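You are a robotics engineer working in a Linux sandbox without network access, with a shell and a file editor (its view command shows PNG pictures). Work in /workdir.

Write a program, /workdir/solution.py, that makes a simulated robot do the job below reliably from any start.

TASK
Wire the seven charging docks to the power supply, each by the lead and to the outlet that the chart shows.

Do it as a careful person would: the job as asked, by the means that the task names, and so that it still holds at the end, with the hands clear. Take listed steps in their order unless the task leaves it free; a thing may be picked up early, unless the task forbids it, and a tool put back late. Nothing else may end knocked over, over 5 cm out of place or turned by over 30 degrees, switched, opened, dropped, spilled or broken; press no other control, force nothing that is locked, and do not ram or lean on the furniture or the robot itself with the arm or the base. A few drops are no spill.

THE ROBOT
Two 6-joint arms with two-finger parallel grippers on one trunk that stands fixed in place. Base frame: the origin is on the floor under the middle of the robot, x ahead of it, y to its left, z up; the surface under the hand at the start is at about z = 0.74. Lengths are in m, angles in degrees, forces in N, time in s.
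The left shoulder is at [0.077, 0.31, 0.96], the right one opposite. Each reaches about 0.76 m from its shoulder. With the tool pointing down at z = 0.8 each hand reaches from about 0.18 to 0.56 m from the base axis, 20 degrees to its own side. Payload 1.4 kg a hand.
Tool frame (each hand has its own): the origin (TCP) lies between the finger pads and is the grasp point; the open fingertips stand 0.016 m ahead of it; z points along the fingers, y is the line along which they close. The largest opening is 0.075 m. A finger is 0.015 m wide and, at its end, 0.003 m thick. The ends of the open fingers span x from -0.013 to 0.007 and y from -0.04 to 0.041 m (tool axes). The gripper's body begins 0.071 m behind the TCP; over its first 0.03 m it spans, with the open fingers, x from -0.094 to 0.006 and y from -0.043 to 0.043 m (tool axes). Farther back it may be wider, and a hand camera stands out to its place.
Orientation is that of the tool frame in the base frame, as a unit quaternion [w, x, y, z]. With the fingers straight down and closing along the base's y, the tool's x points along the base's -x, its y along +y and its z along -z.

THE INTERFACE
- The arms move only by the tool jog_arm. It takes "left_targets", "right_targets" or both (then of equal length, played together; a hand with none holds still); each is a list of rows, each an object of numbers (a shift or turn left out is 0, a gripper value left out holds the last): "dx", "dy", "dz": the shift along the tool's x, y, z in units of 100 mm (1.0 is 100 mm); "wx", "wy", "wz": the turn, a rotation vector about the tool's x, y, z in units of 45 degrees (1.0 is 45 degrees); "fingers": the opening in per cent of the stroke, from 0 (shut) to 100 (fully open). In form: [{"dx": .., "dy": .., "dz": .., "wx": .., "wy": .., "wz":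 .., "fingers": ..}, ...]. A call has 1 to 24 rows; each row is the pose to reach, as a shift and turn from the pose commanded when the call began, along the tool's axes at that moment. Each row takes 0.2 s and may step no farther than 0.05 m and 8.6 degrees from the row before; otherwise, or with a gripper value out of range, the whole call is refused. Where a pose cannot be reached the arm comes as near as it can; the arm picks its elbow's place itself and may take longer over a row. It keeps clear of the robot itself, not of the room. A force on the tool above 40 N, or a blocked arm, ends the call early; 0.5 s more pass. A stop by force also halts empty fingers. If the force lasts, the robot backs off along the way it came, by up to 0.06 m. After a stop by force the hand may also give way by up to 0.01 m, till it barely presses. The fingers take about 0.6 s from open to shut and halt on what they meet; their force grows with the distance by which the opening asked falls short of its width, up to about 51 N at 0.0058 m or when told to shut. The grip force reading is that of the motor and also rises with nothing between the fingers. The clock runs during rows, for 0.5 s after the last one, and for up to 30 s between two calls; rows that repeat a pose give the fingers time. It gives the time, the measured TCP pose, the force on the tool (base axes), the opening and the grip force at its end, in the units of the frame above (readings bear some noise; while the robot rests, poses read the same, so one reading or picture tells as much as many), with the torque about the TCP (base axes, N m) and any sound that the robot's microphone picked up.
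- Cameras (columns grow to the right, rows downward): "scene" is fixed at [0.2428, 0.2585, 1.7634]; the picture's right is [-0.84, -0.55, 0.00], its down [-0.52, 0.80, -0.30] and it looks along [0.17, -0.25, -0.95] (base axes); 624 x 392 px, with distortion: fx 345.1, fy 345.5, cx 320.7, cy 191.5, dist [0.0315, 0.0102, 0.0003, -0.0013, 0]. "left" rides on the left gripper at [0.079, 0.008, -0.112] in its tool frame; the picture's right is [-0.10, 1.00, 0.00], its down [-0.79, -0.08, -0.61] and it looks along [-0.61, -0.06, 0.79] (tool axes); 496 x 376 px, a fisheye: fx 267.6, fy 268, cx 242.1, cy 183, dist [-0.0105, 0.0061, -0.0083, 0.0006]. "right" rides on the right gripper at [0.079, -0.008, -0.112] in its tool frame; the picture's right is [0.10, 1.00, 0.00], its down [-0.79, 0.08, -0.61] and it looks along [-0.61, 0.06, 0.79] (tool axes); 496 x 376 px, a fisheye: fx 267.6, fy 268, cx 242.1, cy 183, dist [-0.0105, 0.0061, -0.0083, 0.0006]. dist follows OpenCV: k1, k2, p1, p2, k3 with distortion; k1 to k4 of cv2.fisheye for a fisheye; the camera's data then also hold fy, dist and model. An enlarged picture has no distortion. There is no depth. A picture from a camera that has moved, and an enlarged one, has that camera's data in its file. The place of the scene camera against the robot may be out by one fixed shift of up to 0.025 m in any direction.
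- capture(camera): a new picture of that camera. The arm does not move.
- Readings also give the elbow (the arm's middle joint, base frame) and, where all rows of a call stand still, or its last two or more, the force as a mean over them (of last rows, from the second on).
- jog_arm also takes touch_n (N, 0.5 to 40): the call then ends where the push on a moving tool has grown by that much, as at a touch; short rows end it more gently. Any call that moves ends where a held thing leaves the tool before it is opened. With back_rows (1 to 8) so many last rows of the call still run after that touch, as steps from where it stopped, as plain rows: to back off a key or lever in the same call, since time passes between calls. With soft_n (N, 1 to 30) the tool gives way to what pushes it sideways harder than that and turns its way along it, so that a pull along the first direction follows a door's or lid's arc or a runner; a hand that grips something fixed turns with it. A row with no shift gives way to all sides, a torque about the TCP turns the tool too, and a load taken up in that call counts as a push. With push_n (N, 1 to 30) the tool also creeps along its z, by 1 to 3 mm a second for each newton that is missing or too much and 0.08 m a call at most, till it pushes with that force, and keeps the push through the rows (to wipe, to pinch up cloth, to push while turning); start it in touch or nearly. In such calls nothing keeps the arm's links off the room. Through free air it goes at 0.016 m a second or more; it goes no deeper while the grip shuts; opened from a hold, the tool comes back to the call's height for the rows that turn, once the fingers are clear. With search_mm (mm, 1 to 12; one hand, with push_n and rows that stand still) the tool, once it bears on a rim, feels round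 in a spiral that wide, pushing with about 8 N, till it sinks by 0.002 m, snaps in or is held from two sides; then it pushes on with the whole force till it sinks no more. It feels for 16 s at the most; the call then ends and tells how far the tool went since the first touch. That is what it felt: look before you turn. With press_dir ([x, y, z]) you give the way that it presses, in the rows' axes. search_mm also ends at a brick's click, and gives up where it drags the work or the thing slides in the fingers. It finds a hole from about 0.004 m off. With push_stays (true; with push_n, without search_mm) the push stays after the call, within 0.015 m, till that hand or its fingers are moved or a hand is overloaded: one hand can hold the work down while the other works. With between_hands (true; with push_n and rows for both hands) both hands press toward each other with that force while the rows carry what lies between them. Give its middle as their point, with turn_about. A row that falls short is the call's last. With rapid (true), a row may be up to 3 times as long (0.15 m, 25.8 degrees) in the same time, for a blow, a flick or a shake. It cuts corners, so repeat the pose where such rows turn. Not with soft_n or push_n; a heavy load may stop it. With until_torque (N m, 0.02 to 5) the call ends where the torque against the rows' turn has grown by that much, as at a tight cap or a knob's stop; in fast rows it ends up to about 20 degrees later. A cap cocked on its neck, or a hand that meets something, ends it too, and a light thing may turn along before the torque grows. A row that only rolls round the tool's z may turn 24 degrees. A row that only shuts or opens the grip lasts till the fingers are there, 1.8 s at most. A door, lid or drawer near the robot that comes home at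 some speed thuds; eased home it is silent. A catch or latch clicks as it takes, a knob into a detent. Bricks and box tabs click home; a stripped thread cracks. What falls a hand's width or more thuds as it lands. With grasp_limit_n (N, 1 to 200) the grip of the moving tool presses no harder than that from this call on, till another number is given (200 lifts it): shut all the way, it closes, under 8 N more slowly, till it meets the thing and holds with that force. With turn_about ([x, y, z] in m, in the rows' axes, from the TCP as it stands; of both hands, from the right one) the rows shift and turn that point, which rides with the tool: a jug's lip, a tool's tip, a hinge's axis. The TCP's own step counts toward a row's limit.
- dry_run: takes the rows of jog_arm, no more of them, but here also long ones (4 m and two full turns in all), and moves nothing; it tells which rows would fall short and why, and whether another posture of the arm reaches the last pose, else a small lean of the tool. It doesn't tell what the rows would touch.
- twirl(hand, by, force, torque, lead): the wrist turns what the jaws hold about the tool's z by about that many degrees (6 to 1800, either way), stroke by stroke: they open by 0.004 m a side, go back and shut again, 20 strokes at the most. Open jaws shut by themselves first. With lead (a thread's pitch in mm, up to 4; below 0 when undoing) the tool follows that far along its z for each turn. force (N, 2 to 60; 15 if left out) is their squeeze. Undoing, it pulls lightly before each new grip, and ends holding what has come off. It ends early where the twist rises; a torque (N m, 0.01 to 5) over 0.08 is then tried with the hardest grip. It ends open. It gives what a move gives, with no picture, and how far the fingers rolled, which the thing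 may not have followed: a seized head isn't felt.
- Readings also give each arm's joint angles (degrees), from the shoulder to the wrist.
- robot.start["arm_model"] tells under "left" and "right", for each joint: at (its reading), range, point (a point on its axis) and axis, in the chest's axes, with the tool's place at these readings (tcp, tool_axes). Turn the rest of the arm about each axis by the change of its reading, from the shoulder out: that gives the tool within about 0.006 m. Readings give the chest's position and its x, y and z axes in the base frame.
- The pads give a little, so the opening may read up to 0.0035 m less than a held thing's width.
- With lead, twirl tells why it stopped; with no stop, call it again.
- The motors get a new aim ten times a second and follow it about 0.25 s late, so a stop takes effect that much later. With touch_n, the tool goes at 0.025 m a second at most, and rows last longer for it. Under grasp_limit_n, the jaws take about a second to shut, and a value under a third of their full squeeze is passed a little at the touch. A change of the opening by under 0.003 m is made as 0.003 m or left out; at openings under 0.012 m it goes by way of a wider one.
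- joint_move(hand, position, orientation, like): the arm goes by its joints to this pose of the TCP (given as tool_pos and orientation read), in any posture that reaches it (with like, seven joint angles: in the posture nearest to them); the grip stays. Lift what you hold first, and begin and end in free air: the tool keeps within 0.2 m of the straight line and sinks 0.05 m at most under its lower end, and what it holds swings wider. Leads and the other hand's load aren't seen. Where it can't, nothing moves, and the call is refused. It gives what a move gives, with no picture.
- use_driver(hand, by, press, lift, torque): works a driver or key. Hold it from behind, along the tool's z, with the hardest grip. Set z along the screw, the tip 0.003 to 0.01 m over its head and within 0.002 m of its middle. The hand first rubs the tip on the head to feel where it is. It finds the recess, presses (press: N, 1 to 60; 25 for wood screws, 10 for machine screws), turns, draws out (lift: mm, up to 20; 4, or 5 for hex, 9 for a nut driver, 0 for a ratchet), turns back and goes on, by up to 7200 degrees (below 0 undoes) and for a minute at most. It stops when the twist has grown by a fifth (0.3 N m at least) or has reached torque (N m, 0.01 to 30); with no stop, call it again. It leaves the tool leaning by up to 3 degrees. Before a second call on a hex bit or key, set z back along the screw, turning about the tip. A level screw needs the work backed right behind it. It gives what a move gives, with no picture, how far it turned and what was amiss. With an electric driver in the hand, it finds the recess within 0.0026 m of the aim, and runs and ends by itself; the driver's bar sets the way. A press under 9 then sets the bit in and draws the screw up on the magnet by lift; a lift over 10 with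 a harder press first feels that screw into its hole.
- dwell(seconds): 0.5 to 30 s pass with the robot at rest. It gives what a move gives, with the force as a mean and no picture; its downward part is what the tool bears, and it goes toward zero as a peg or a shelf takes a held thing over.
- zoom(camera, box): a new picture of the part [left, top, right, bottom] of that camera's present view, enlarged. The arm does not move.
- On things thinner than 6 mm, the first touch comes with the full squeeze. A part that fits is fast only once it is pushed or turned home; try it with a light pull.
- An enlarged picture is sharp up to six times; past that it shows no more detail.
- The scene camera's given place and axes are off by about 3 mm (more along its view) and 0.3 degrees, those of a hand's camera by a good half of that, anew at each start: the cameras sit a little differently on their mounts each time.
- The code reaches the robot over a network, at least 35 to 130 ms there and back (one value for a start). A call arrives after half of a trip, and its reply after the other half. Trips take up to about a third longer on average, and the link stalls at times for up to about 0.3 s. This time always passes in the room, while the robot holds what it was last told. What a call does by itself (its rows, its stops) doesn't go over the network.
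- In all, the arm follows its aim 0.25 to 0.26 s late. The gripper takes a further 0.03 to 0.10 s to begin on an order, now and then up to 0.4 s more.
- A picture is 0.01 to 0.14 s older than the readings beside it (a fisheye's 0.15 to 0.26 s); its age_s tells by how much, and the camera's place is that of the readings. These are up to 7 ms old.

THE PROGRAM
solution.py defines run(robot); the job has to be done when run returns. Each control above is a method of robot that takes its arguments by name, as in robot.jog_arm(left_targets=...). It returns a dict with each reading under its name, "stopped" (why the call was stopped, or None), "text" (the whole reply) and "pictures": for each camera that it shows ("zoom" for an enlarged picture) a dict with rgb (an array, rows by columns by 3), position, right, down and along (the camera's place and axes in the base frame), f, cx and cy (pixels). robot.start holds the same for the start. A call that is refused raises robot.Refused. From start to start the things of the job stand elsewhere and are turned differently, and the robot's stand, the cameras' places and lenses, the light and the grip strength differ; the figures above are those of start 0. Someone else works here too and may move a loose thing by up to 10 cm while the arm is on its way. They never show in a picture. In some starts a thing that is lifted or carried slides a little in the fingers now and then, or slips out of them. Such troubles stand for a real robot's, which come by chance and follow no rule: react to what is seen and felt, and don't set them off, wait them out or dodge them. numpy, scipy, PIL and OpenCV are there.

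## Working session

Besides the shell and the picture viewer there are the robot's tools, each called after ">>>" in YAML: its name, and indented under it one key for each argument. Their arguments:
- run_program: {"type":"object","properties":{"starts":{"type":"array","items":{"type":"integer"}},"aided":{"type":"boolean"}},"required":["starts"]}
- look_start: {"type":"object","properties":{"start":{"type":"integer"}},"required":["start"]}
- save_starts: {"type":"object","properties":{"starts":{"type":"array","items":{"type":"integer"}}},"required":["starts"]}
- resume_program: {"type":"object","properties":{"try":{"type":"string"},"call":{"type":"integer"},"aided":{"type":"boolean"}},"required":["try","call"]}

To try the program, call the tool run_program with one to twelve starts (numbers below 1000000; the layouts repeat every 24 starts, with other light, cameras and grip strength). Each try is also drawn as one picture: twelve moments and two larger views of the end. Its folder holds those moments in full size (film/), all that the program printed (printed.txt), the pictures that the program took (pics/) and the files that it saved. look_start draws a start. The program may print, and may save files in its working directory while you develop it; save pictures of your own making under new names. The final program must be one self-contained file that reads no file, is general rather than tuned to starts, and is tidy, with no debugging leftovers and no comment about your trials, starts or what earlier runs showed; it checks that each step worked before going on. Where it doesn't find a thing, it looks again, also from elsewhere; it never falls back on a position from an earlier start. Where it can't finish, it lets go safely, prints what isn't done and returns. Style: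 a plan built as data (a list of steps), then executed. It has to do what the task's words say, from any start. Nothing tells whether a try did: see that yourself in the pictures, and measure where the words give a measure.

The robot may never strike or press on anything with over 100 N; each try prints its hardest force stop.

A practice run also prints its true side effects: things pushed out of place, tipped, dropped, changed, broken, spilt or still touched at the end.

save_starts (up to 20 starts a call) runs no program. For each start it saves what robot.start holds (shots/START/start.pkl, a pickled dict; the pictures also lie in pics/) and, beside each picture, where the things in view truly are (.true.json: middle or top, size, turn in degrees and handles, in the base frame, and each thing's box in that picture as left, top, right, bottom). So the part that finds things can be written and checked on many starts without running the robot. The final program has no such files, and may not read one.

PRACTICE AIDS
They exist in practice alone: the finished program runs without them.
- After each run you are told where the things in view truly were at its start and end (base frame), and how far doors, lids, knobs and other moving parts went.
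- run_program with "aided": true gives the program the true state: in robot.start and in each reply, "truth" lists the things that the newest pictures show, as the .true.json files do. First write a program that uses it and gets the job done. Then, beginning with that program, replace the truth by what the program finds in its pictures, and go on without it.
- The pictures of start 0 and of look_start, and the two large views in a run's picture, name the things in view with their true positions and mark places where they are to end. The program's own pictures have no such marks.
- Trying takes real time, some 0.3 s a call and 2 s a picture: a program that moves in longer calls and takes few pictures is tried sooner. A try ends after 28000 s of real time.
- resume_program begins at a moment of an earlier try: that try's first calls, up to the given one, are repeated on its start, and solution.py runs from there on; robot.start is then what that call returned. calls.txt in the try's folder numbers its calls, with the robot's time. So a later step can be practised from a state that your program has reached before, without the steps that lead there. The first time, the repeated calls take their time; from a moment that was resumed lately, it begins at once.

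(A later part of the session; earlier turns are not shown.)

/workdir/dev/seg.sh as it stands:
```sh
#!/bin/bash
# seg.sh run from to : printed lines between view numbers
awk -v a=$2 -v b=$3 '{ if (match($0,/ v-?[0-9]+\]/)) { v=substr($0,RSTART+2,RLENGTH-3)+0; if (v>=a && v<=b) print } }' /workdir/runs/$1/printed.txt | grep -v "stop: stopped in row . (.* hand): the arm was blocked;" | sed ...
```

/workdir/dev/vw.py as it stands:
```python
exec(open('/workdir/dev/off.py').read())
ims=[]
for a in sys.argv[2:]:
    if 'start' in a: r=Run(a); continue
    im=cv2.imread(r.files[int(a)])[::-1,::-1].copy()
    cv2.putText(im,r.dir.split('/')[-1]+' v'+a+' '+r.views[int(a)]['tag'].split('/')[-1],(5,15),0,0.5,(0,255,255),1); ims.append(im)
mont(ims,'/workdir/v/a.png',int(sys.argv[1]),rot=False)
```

```bash
cd /workdir; dev/seg.sh 021_start55 20 34 170 | grep "survey\|choice\|put\|TROUB\|==="; dev/seg.sh 021_start55 59 78 170 | grep -v "hover\|down\|push\|near\|poke";  python3 dev/vw.py 4 021_start55 20 33 46 60 63 64 65 69 72 75 78 140
```

```text
[c47 v20] survey left 176 blue(-118.9 151.0 -19.6 h24.9 p-7.0) blue(-141.3 197.7 -19.7 h32.3 p-6.3)
[c47 v20] ===== move_back ('yellow',)
[c49 v21] survey left 132 yellow(-71.2 110.5 -19.1 h-15.7 p-6.5) yellow(-49.7 155.7 -19.2 h-15.1 p-6.8)
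[c51 v22] choice move left 0.20 (-68.6 109.4 -19.2 h-17.2 p-1.8) 2 place (-68.6 109.4 -19.2 h-17.2 p-1.8) hold (11.0 0.0 -11.0 h0.0 p0.0)
[c59 v24] put yellow (-95.0 200.0 -17.5 h0.0 p0.0)
[c70 v25] survey left 178 yellow(-97.5 196.0 -19.2 h5.8 p-9.3) yellow(-93.6 170.3 -19.2 h-20.2 p-6.7)
[c72 v26] choice move left 0.20 (-88.1 172.4 -19.4 h-21.4 p-2.1) 2 place (-88.1 172.4 -19.4 h-21.4 p-2.1) hold (11.0 0.0 -11.0 h0.0 p0.0)
[c80 v28] put yellow (-110.0 120.0 -17.5 h0.0 p0.0)
[c90 v29] survey left 158 yellow(-112.2 179.8 -19.5 h21.0 p-9.6) yellow(-109.4 119.2 -19.5 h-22.4 p-6.7)
[c92 v30] choice move left 0.20 (-104.5 118.7 -19.7 h-23.2 p-1.6) 2 place (-104.5 118.7 -19.7 h-23.2 p-1.6) hold (11.0 0.0 -11.0 h0.0 p0.0)
[c100 v32] put yellow (-140.0 80.0 -17.5 h0.0 p0.0)
[c109 v33] survey left 130 yellow(-138.1 151.2 -19.7 h21.5 p-8.0) yellow(-140.3 79.2 -19.7 h-15.9 p-9.0)
[c109 v33] ===== connect ('outlet 1',)
[c111 v34] survey left 292 red(6.2 314.0 -18.8 h6.8 p-6.7) red(12.0 268.0 -18.8 h5.9 p-6.3)
[c242 v59] held (13.4 0.8 -11.4 h0.1 p3.3) 0.74 heel [-10.94 -0.77 -4.81] expected [-10.94 -0.77 -4.85] w 0.0135
[c242 v59] socket True [ 0. 0.15 -0.41] tip [-14.16 -0.69 -0.1 ] bias [-0.09 -0.22 -0.4 -0.36 0.35 0.03] elbow 100
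[c256 v59] ===== move_back ('blue',)
[c258 v60] survey left 124 blue(-99.9 235.0 -17.8 h16.4 p-1.3)
[c260 v61] crossing 10
[c260 v61] choice move left 0.29 (-97.0 236.2 -19.9 h14.2 p-2.1) 1 place (-97.0 236.2 -19.9 h14.2 p-2.1) hold (1.0 0.0 -11.0 h0.0 p0.0)
[c266 v62] grip 0.0137
[c268 v63] held (1.7 0.9 -11.2 h-0.6 p4.0) 0.69 heel [ 0.74 -0.94 -5.71] expected [ 0.95 0. -5.64] w 0.0137
[c268 v63] fit False draped False
[c268 v63] put blue (-140.0 270.0 -17.5 h0.0 p0.0)
[c269 v63] haul (-109.7 252.9 30.0 h0.3 p0.3) strain 4.0 0.0137
[c270 v63] haul (-110.5 256.8 3.4 h-0.4 p0.7) strain 5.8 0.0135
[c271 v63] TROUBLE the blue lead is snagged
[c276 v63] ===== move_back ('blue',)
[c278 v64] survey left 270 blue(-147.7 266.6 -19.4 h15.2 p-6.4)
[c278 v64] ===== move_back ('yellow',)
[c280 v65] survey left 113 yellow(-83.1 164.9 -16.9 h-71.6 p-4.7) yellow(-131.4 241.4 -17.5 h140.1 p0.1)
[c282 v66] crossing 15
[c282 v66] crossing 54
[c282 v66] choice move left 0.39 (-56.7 202.0 -19.5 h-30.4 p-1.1) 2 place (-56.7 202.0 -19.5 h-30.4 p-1.1) hold (1.0 0.0 -11.0 h0.0 p0.0)
[c293 v67] grip 0.0135
[c295 v68] held (-7.3 1.2 -17.9 h-1.1 p-2.6) 0.31 heel [10.1 -1.04 1.46] expected [11.8 0. 0.05] w 0.0135
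[c295 v68] TROUBLE the yellow plug sits badly in the fingers
[c300 v68] ===== move_back ('yellow',)
[c302 v69] survey left 203 yellow(-64.2 202.2 -18.7 h-41.4 p-3.8) yellow(-89.0 164.1 -17.8 h-79.2 p-0.6)
[c304 v70] crossing 10
[c304 v70] crossing 58
[c304 v70] choice tug left 0.33 (-58.3 200.5 -19.5 h-43.0 p-1.4) 2 place (-146.6 287.9 -22.7 h-54.0 p0.0) hold (5.7 0.0 -9.4 h0.0 p27.0)
[c304 v70] tug yellow (-155.0 200.0 -17.5 h-60.0 p0.0)
[c307 v71] cable -5.0 0.7
[c312 v71] grip 0.0021
[c313 v71] haul (-191.4 265.1 7.1 h-59.8 p-27.0) strain 0.1 0.0021
[c314 v71] haul (-215.1 303.4 -19.1 h-60.1 p-26.6) strain 0.6 0.0021
[c320 v72] survey left 182 yellow(-93.6 166.7 -18.3 h-70.0 p-1.1)
[c322 v73] crossing 39
[c322 v73] choice tug left 0.63 (-90.1 164.1 -18.6 h-65.4 p-7.0) 1 place (-131.0 231.7 -22.7 h-56.7 p0.0) hold (5.7 0.0 -9.4 h0.0 p27.0)
[c322 v73] tug yellow (-140.0 170.0 -17.5 h-60.0 p0.0)
[c325 v74] cable -1.5 0.76
[c334 v74] grip 0.0029
[c335 v74] haul (-136.2 247.3 -16.9 h-56.8 p-24.2) strain 1.5 0.0029
[c336 v74] haul (-150.2 196.3 5.1 h-59.3 p-26.5) strain 1.1 0.0029
[c337 v74] haul (-178.4 231.4 -19.1 h-60.4 p-26.0) strain 0.7 0.0029
[c343 v75] survey left 185 yellow(-109.1 233.8 -18.7 h-26.9 p-3.1) yellow(-95.0 210.0 -18.5 h-25.2 p-3.8)
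[c345 v76] crossing 35
[c345 v76] crossing 25
[c345 v76] choice tug left 0.46 (-103.9 232.7 -19.2 h-27.9 p-1.6) 2 place (-143.8 252.5 -22.7 h-22.7 p0.0) hold (5.7 0.0 -9.4 h0.0 p27.0)
[c345 v76] tug yellow (-155.0 300.0 -17.5 h-30.0 p0.0)
[c348 v77] cable -2.5 0.74
[c353 v77] grip 0.0034
[c354 v77] haul (-170.2 263.9 -12.3 h-22.4 p-29.4) strain 0.2 0.0034
[c355 v77] haul (-153.2 296.4 6.7 h-30.1 p-27.2) strain 0.4 0.0034
[c356 v77] haul (-189.8 321.2 -18.3 h-30.0 p-26.9) strain 0.2 0.0034
[c362 v78] survey left 255 yellow(-145.0 301.6 -19.8 h-18.7 p-6.6) yellow(-134.5 249.7 -19.2 h-27.4 p-5.1)
[c362 v78] ===== connect ('outlet 4',)
```

View /workdir/v/a.png

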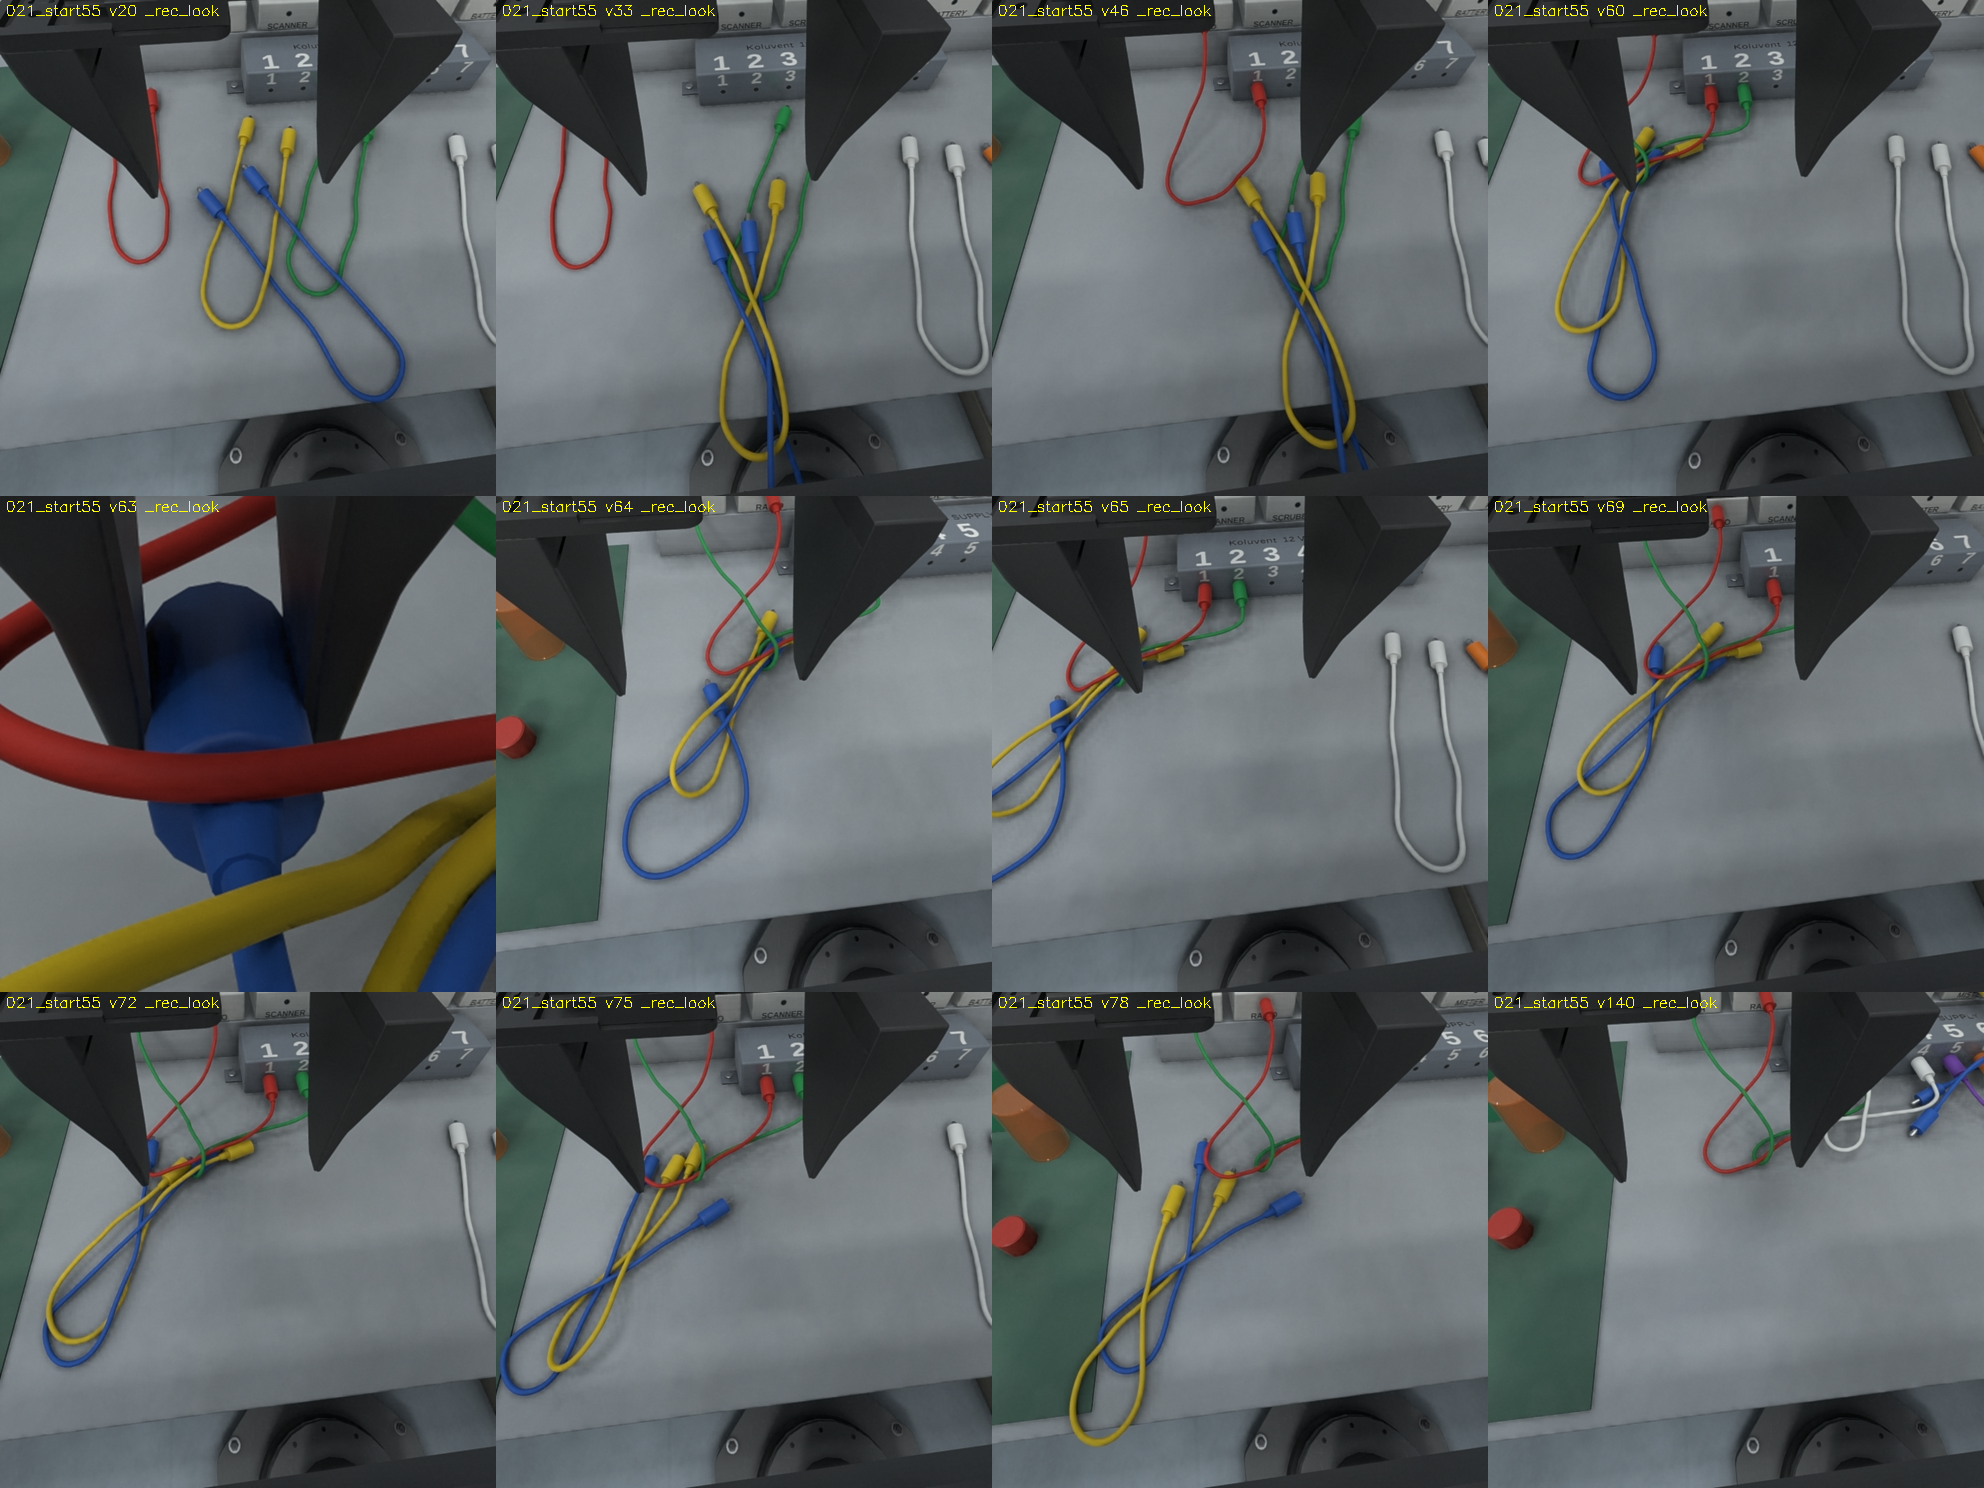

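```bash
cd /workdir; python3 dev/vw.py 4 021_start91 20 37 50 65 79 86 117 144 021_start57 17 22 35 49 021_start51 20 43 57 65
```

```text
(no output)
```

View /workdir/v/a.png

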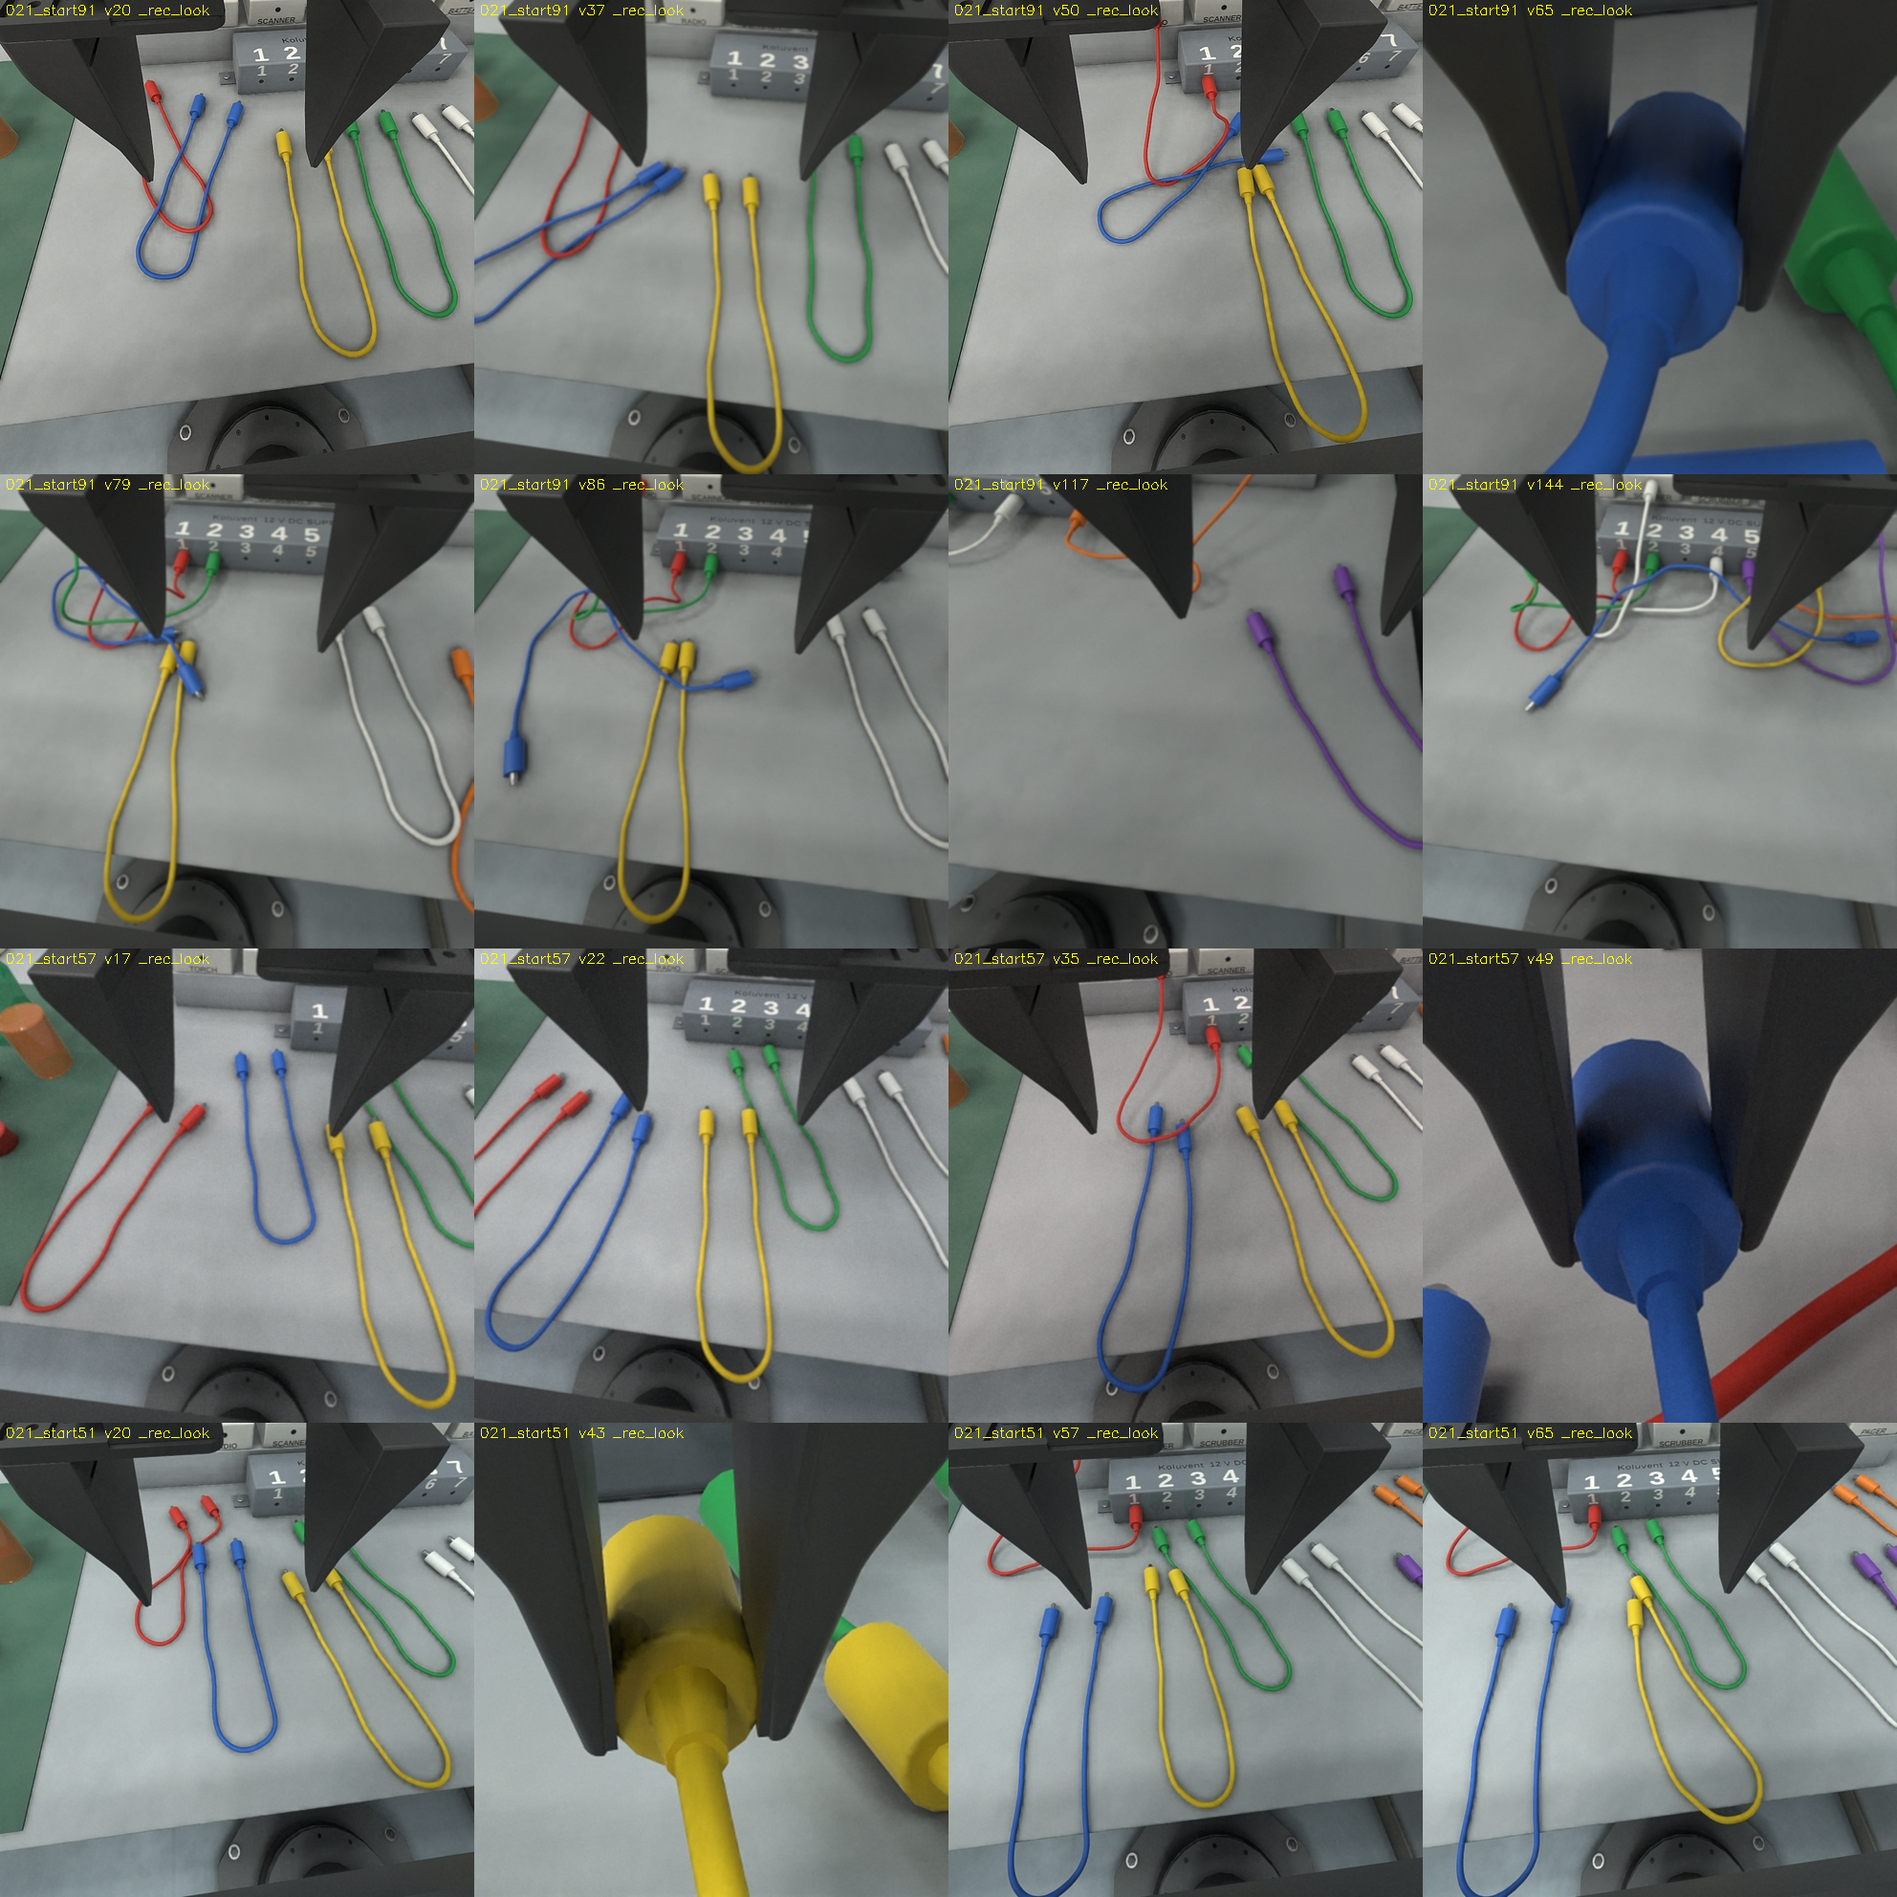

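```bash
cd /workdir; wc -l src/*.py; cat dev/build.sh; cat src/a_base.py src/b_station.py
```

```text
  153 src/a_base.py
  122 src/b_station.py
  250 src/c_plugs.py
  296 src/d_arm.py
   69 src/e_cell.py
  288 src/f_hand.py
  405 src/g_job.py
 1583 total
#!/bin/bash
cd /workdir
cat src/[a-z]_*.py dev/tail_rec.py > solution.py
echo "MODE='${1:-A}'" >> solution.py
python3 -m py_compile solution.py
"""Wire seven charging docks to the power supply as the chart shows.

All geometry is in the station frame: its origin is the mouth of outlet 4, x points into the
sockets, y to the left and z up. The hand cameras place themselves in that frame by the sockets
and the print round them, so the errors of the arm's own readings drop out.
"""
import collections
import contextlib
import itertools

import cv2
import numpy as np
from scipy import ndimage
from scipy.optimize import least_squares
from scipy.spatial.transform import Rotation

MM = 0.001
DEG = np.pi / 180
UP = np.array([0, 0, 1.0])

# The docks from left to right, and the chart: outlet, lead, dock.
DOCKS = ("torch", "radio", "scanner", "scrubber", "mister", "battery", "pager")
CHART = ((1, "red", "radio"), (2, "green", "torch"), (3, "blue", "scrubber"),
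         (4, "white", "scanner"), (5, "purple", "battery"), (6, "orange", "pager"),
         (7, "yellow", "mister"))

# Sizes of the station.
TABLE = -25 * MM
DOCK_FACE, DOCK_LEVEL = 75 * MM, 55 * MM
SOCKETS = {f"outlet {k + 1}": np.array([0, (3 - k) * 40 * MM, 0]) for k in range(7)}
SOCKETS.update({f"{name} dock": np.array([DOCK_FACE, (3 - k) * 90 * MM, DOCK_LEVEL])
                for k, name in enumerate(DOCKS)})
HOLES = np.array(list(SOCKETS.values()))
BENCH = (-415 * MM, 410 * MM, 100 * MM)  # the wall on the right; the side and top of the things on the left


def on_station(spots, margin=0.0):
    """Whether spots of the table lie under or behind the supply or the docks' riser."""
    x, y = spots[..., 0] + margin, np.abs(spots[..., 1]) - margin
    return ((x > 0) & (y < 150 * MM)) | (x > 70 * MM)


class Trouble(Exception):
    """A step did not work out; the text says why."""


# ---------------------------------------------------------------------------------- geometry

def pose(rotation=np.eye(3), position=(0, 0, 0)):
    T = np.eye(4)
    T[:3, :3], T[:3, 3] = rotation, position
    return T


def turn(vector):
    return cv2.Rodrigues(np.asarray(vector, float))[0]


def turn_vector(rotation):
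    return Rotation.from_matrix(rotation).as_rotvec()


def squared_up(matrix):
    u, _, v = np.linalg.svd(matrix)
    return u @ v


def unit(vector):
    return vector / np.linalg.norm(vector, axis=-1, keepdims=True)


def apply(T, points):
    return np.asarray(points) @ T[:3, :3].T + T[:3, 3]


def nudged(T, step):
    """T shifted by step[:3] and turned about its own origin by step[3:], in outer axes."""
    return pose(turn(step[3:]) @ T[:3, :3], T[:3, 3] + step[:3])


def shifted(T, shift):
    return pose(T[:3, :3], T[:3, 3] + shift)


def difference(A, B):
    """The step that nudges B to A."""
    return np.r_[A[:3, 3] - B[:3, 3], turn_vector(A[:3, :3] @ B[:3, :3].T)]


def stages(A, B, stride):
    """Poses on the straight way from A to B, at most a stride apart; the last one is B."""
    gap = difference(B, A)
    count = int(np.linalg.norm(gap[:3]) / stride) + 1
    return [nudged(A, gap * (k + 1) / count) for k in range(count)]


def distance(A, B):
    return np.linalg.norm(A[:3, 3] - B[:3, 3])


def tool_pose(position, tilt, heading=0.0):
    """The tool with its fingers leaning by tilt from straight down toward the heading."""
    return pose(turn([0, 0, heading]) @ turn([0, -tilt, 0]) @ np.diag([-1.0, 1.0, -1.0]), position)


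def camera_pose(picture):
    axes = np.array([picture["right"], picture["down"], picture["along"]], float).T
    return pose(squared_up(axes), picture["position"])


class View:
    """An enlarged picture and the pose of its camera."""

    def __init__(self, picture, camera):
        self.rgb = picture["rgb"].astype(np.float32)
        self.grey = np.log(self.rgb.mean(axis=2) + 4)
        self.focal = float(picture["f"])
        self.centre = np.array([picture["cx"], picture["cy"]], float)
        self.camera = camera

    def local(self, points):
        return (np.asarray(points) - self.camera[:3, 3]) @ self.camera[:3, :3]

    def project(self, points):
        local = self.local(points)
        return local[..., :2] / np.maximum(local[..., 2:], 1e-3) * self.focal + self.centre

    def rays(self, pixels):
        flat = (np.asarray(pixels) - self.centre) / self.focal
        return np.concatenate([flat, np.ones_like(flat[..., :1])], axis=-1) @ self.camera[:3, :3].T

    def on_plane(self, pixels, axis, level):
        rays, eye = self.rays(pixels), self.camera[:3, 3]
        return eye + rays * (level - eye[axis]) / rays[..., axis:axis + 1]

    def inside(self, pixels, margin=0):
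        size = np.array(self.grey.shape[::-1]) - 1
        return np.all((pixels >= margin) & (pixels <= size - margin), axis=-1)


def sample(image, pixels):
    """The image's values at pixels of any shape [..., 2]."""
    grid = np.asarray(pixels, np.float32)
    flat = grid.reshape(-1, grid.shape[-2], 2)
    values = cv2.remap(image, flat, None, cv2.INTER_LINEAR, borderMode=cv2.BORDER_REPLICATE)
    return values.reshape(grid.shape[:-1] + image.shape[2:])


def peak_offset(before, at, after):
    """Where a parabola through three values round a peak has its top."""
    return np.clip(0.5 * (before - after) / np.minimum(before - 2 * at + after, -1e-9), -1, 1)


# ------------------------------------------------------------------------ seeing the station

def find_holes(view):
    """The middles of the dark round spots in a picture, in pixels."""
    grey = cv2.GaussianBlur(view.grey, (0, 0), 0.7)
    radii = view.focal * 3 * MM / np.geomspace(0.45, 0.12, 7)
    layers = []
    for radius in radii:
        soft = cv2.GaussianBlur(grey, (0, 0), radius / np.sqrt(2))
        xx, yy, xy = (cv2.Sobel(soft, cv2.CV_32F, *order) for order in ((2, 0), (0, 2), (1, 1)))
        layers.append(radius ** 2 / 16 * (xx + yy - np.sqrt((xx - yy) ** 2 + 4 * xy ** 2)))
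    layers = np.array(layers)
    peaks = (layers == ndimage.maximum_filter(layers, size=(3, 5, 5))) & (layers > 0.04)
    angles = np.linspace(0, 2 * np.pi, 24, endpoint=False)
    fan = np.c_[np.cos(angles), np.sin(angles)][:, None] * np.linspace(0, 1.8, 19)[:, None]
    holes = []
    for layer, row, column in zip(*np.nonzero(peaks)):
        middle, radius = np.array([column, row], float), radii[layer]
        if not view.inside(middle, 1.8 * radius):
            continue
        for _ in range(4):
            profile = sample(grey, middle + radius * fan)
            floor, rim = profile[:, :3].mean(), profile[:, 10:].max(axis=1)
            dark = np.clip(((floor + np.median(rim)) / 2 - profile) / 0.05 + 0.5, 0, 1)
            reach = np.minimum.accumulate(dark, axis=1).sum(axis=1) / 10
            middle = middle + 2 * radius * (reach[:, None] * fan[:, 10]).mean(axis=0)
        waves = np.abs(np.fft.rfft(reach)) / max(reach.sum(), 1e-6)
        if rim.min() - floor > 0.15 and waves[2] < 0.2 and np.linalg.norm(waves[3:]) < 0.04:
            if all(np.hypot(*(other - middle)) > 3 for other in holes):
                holes.append(middle)
    return np.array(holes).reshape(-1, 2)


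def find_socket(view, middle, reach=6 * MM):
    """The pixel of a socket that is expected near a point, even if half hidden; else None."""
    grain = 0.15 * MM
    steps = np.arange(-reach - 4 * MM, reach + 4 * MM, grain)
    face = middle + np.stack(np.broadcast_arrays(0, steps, steps[:, None]), axis=-1)
    patch = cv2.GaussianBlur(sample(view.grey, view.project(face)), (0, 0), 1.5)
    slopes = [cv2.Sobel(patch, cv2.CV_32F, *order) / 8 for order in ((1, 0), (0, 1))]
    size = np.hypot(*slopes)
    count, votes = len(steps), 0
    for angle in np.arange(0, 360, 7.5) * DEG:
        outward = np.array([np.cos(angle), np.sin(angle)])
        radial = np.maximum(slopes[0] * outward[0] + slopes[1] * outward[1], 0)
        vote = (radial / (size + 1e-6)) ** 6 * size / (size + 0.04)
        shift = np.c_[np.eye(2), -outward * 3 * MM / grain]
        votes = votes + cv2.warpAffine(vote.astype(np.float32), shift, (count, count)) / 48
    votes[np.hypot(steps, steps[:, None]) > reach] = 0
    row, column = np.unravel_index(votes.argmax(), votes.shape)
    if votes.max() < 0.3:
        return None
    top = np.maximum(votes[row - 4:row + 5, column - 4:column + 5] - 0.8 * votes.max(), 0)
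    return view.project(np.tensordot(top / top.sum(), face[row - 4:row + 5, column - 4:column + 5]))


def fit_camera(view, points, pixels, prior, slack, noise=0.3):
    """Moves the view's camera till points fall on their pixels, within slack of the prior.

    Returns each point's remaining error in pixels and the information matrix of the fit.
    """
    stiffness = np.diag(1 / np.square(slack))
    for lap in range(8):
        local, axes = view.local(points), view.camera[:3, :3]
        error = pixels - view.project(points)
        slope = np.zeros((len(points), 2, 3))
        slope[:, 0, 0] = slope[:, 1, 1] = 1
        slope[:, :, 2] = -local[:, :2] / local[:, 2:]
        slope = slope @ axes.T * (view.focal / local[:, 2, None, None])
        lever = (points - view.camera[:3, 3])[:, None]
        slope = np.concatenate([-slope, np.cross(slope, lever)], axis=2)
        size = np.linalg.norm(error, axis=1)
        weight = 1 / noise ** 2 / (1 + (size / max(2 * noise, 1.5 * np.median(size))) ** 4)
        seen = np.einsum("n,nij,nik->jk", weight, slope, slope)
        pull = np.einsum("n,nij,ni->j", weight, slope, error)
        pull += stiffness @ difference(prior, view.camera)
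        view.camera = nudged(view.camera, np.linalg.solve(seen + stiffness, pull))
    return np.linalg.norm(pixels - view.project(points), axis=1), seen


def pair_up(view, holes, tolerance):
    """The sockets that a hole lies near in the picture, and those holes."""
    if len(holes) == 0:
        return np.zeros(0, int), holes
    gaps = np.linalg.norm(view.project(HOLES)[:, None] - holes, axis=2)
    near = gaps.min(axis=1) < tolerance
    return np.flatnonzero(near), holes[gaps.argmin(axis=1)[near]]


def recognise_station(view):
    """Places a view by the pattern of the sockets, knowing only roughly how it is turned."""
    holes, prior = find_holes(view), view.camera
    slack = np.r_[[1.0] * 3, [5 * DEG] * 3]
    rays = view.rays(holes)
    flat = rays / rays[:, :1]
    options = []
    for a, b in np.ndindex(len(holes), len(holes)):
        step = flat[a] - flat[b]
        if step[1] < 0.1 or step[1] > 0.32 or abs(step[2]) > 0.3 * step[1]:
            continue
        for k in range(6):
            view.camera = pose(prior[:3, :3], HOLES[k] - flat[a] * 40 * MM / step[1])
            which, pixels = [k, k + 1], holes[[a, b]]
            for tolerance in (0.04, 0.02, 0.01, 0.003):
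                fit_camera(view, HOLES[which], pixels, prior, slack)
                which, pixels = pair_up(view, holes, tolerance * view.focal)
                if len(which) < 3:
                    break
            else:
                if np.sum(which >= 7) >= 1 and np.sum(which < 7) >= 3:
                    options.append((len(which), view.camera, which, pixels))
    view.camera = prior
    if not options:
        return None
    count, camera, which, pixels = max(options, key=lambda option: option[0])
    rivals = [n for n, other, _, _ in options if abs(other[1, 3] - camera[1, 3]) > 20 * MM]
    if count < max([6] + [n + 1 for n in rivals]):
        return None
    view.camera = camera
    return fit_camera(view, HOLES[which], pixels, prior, slack)
```

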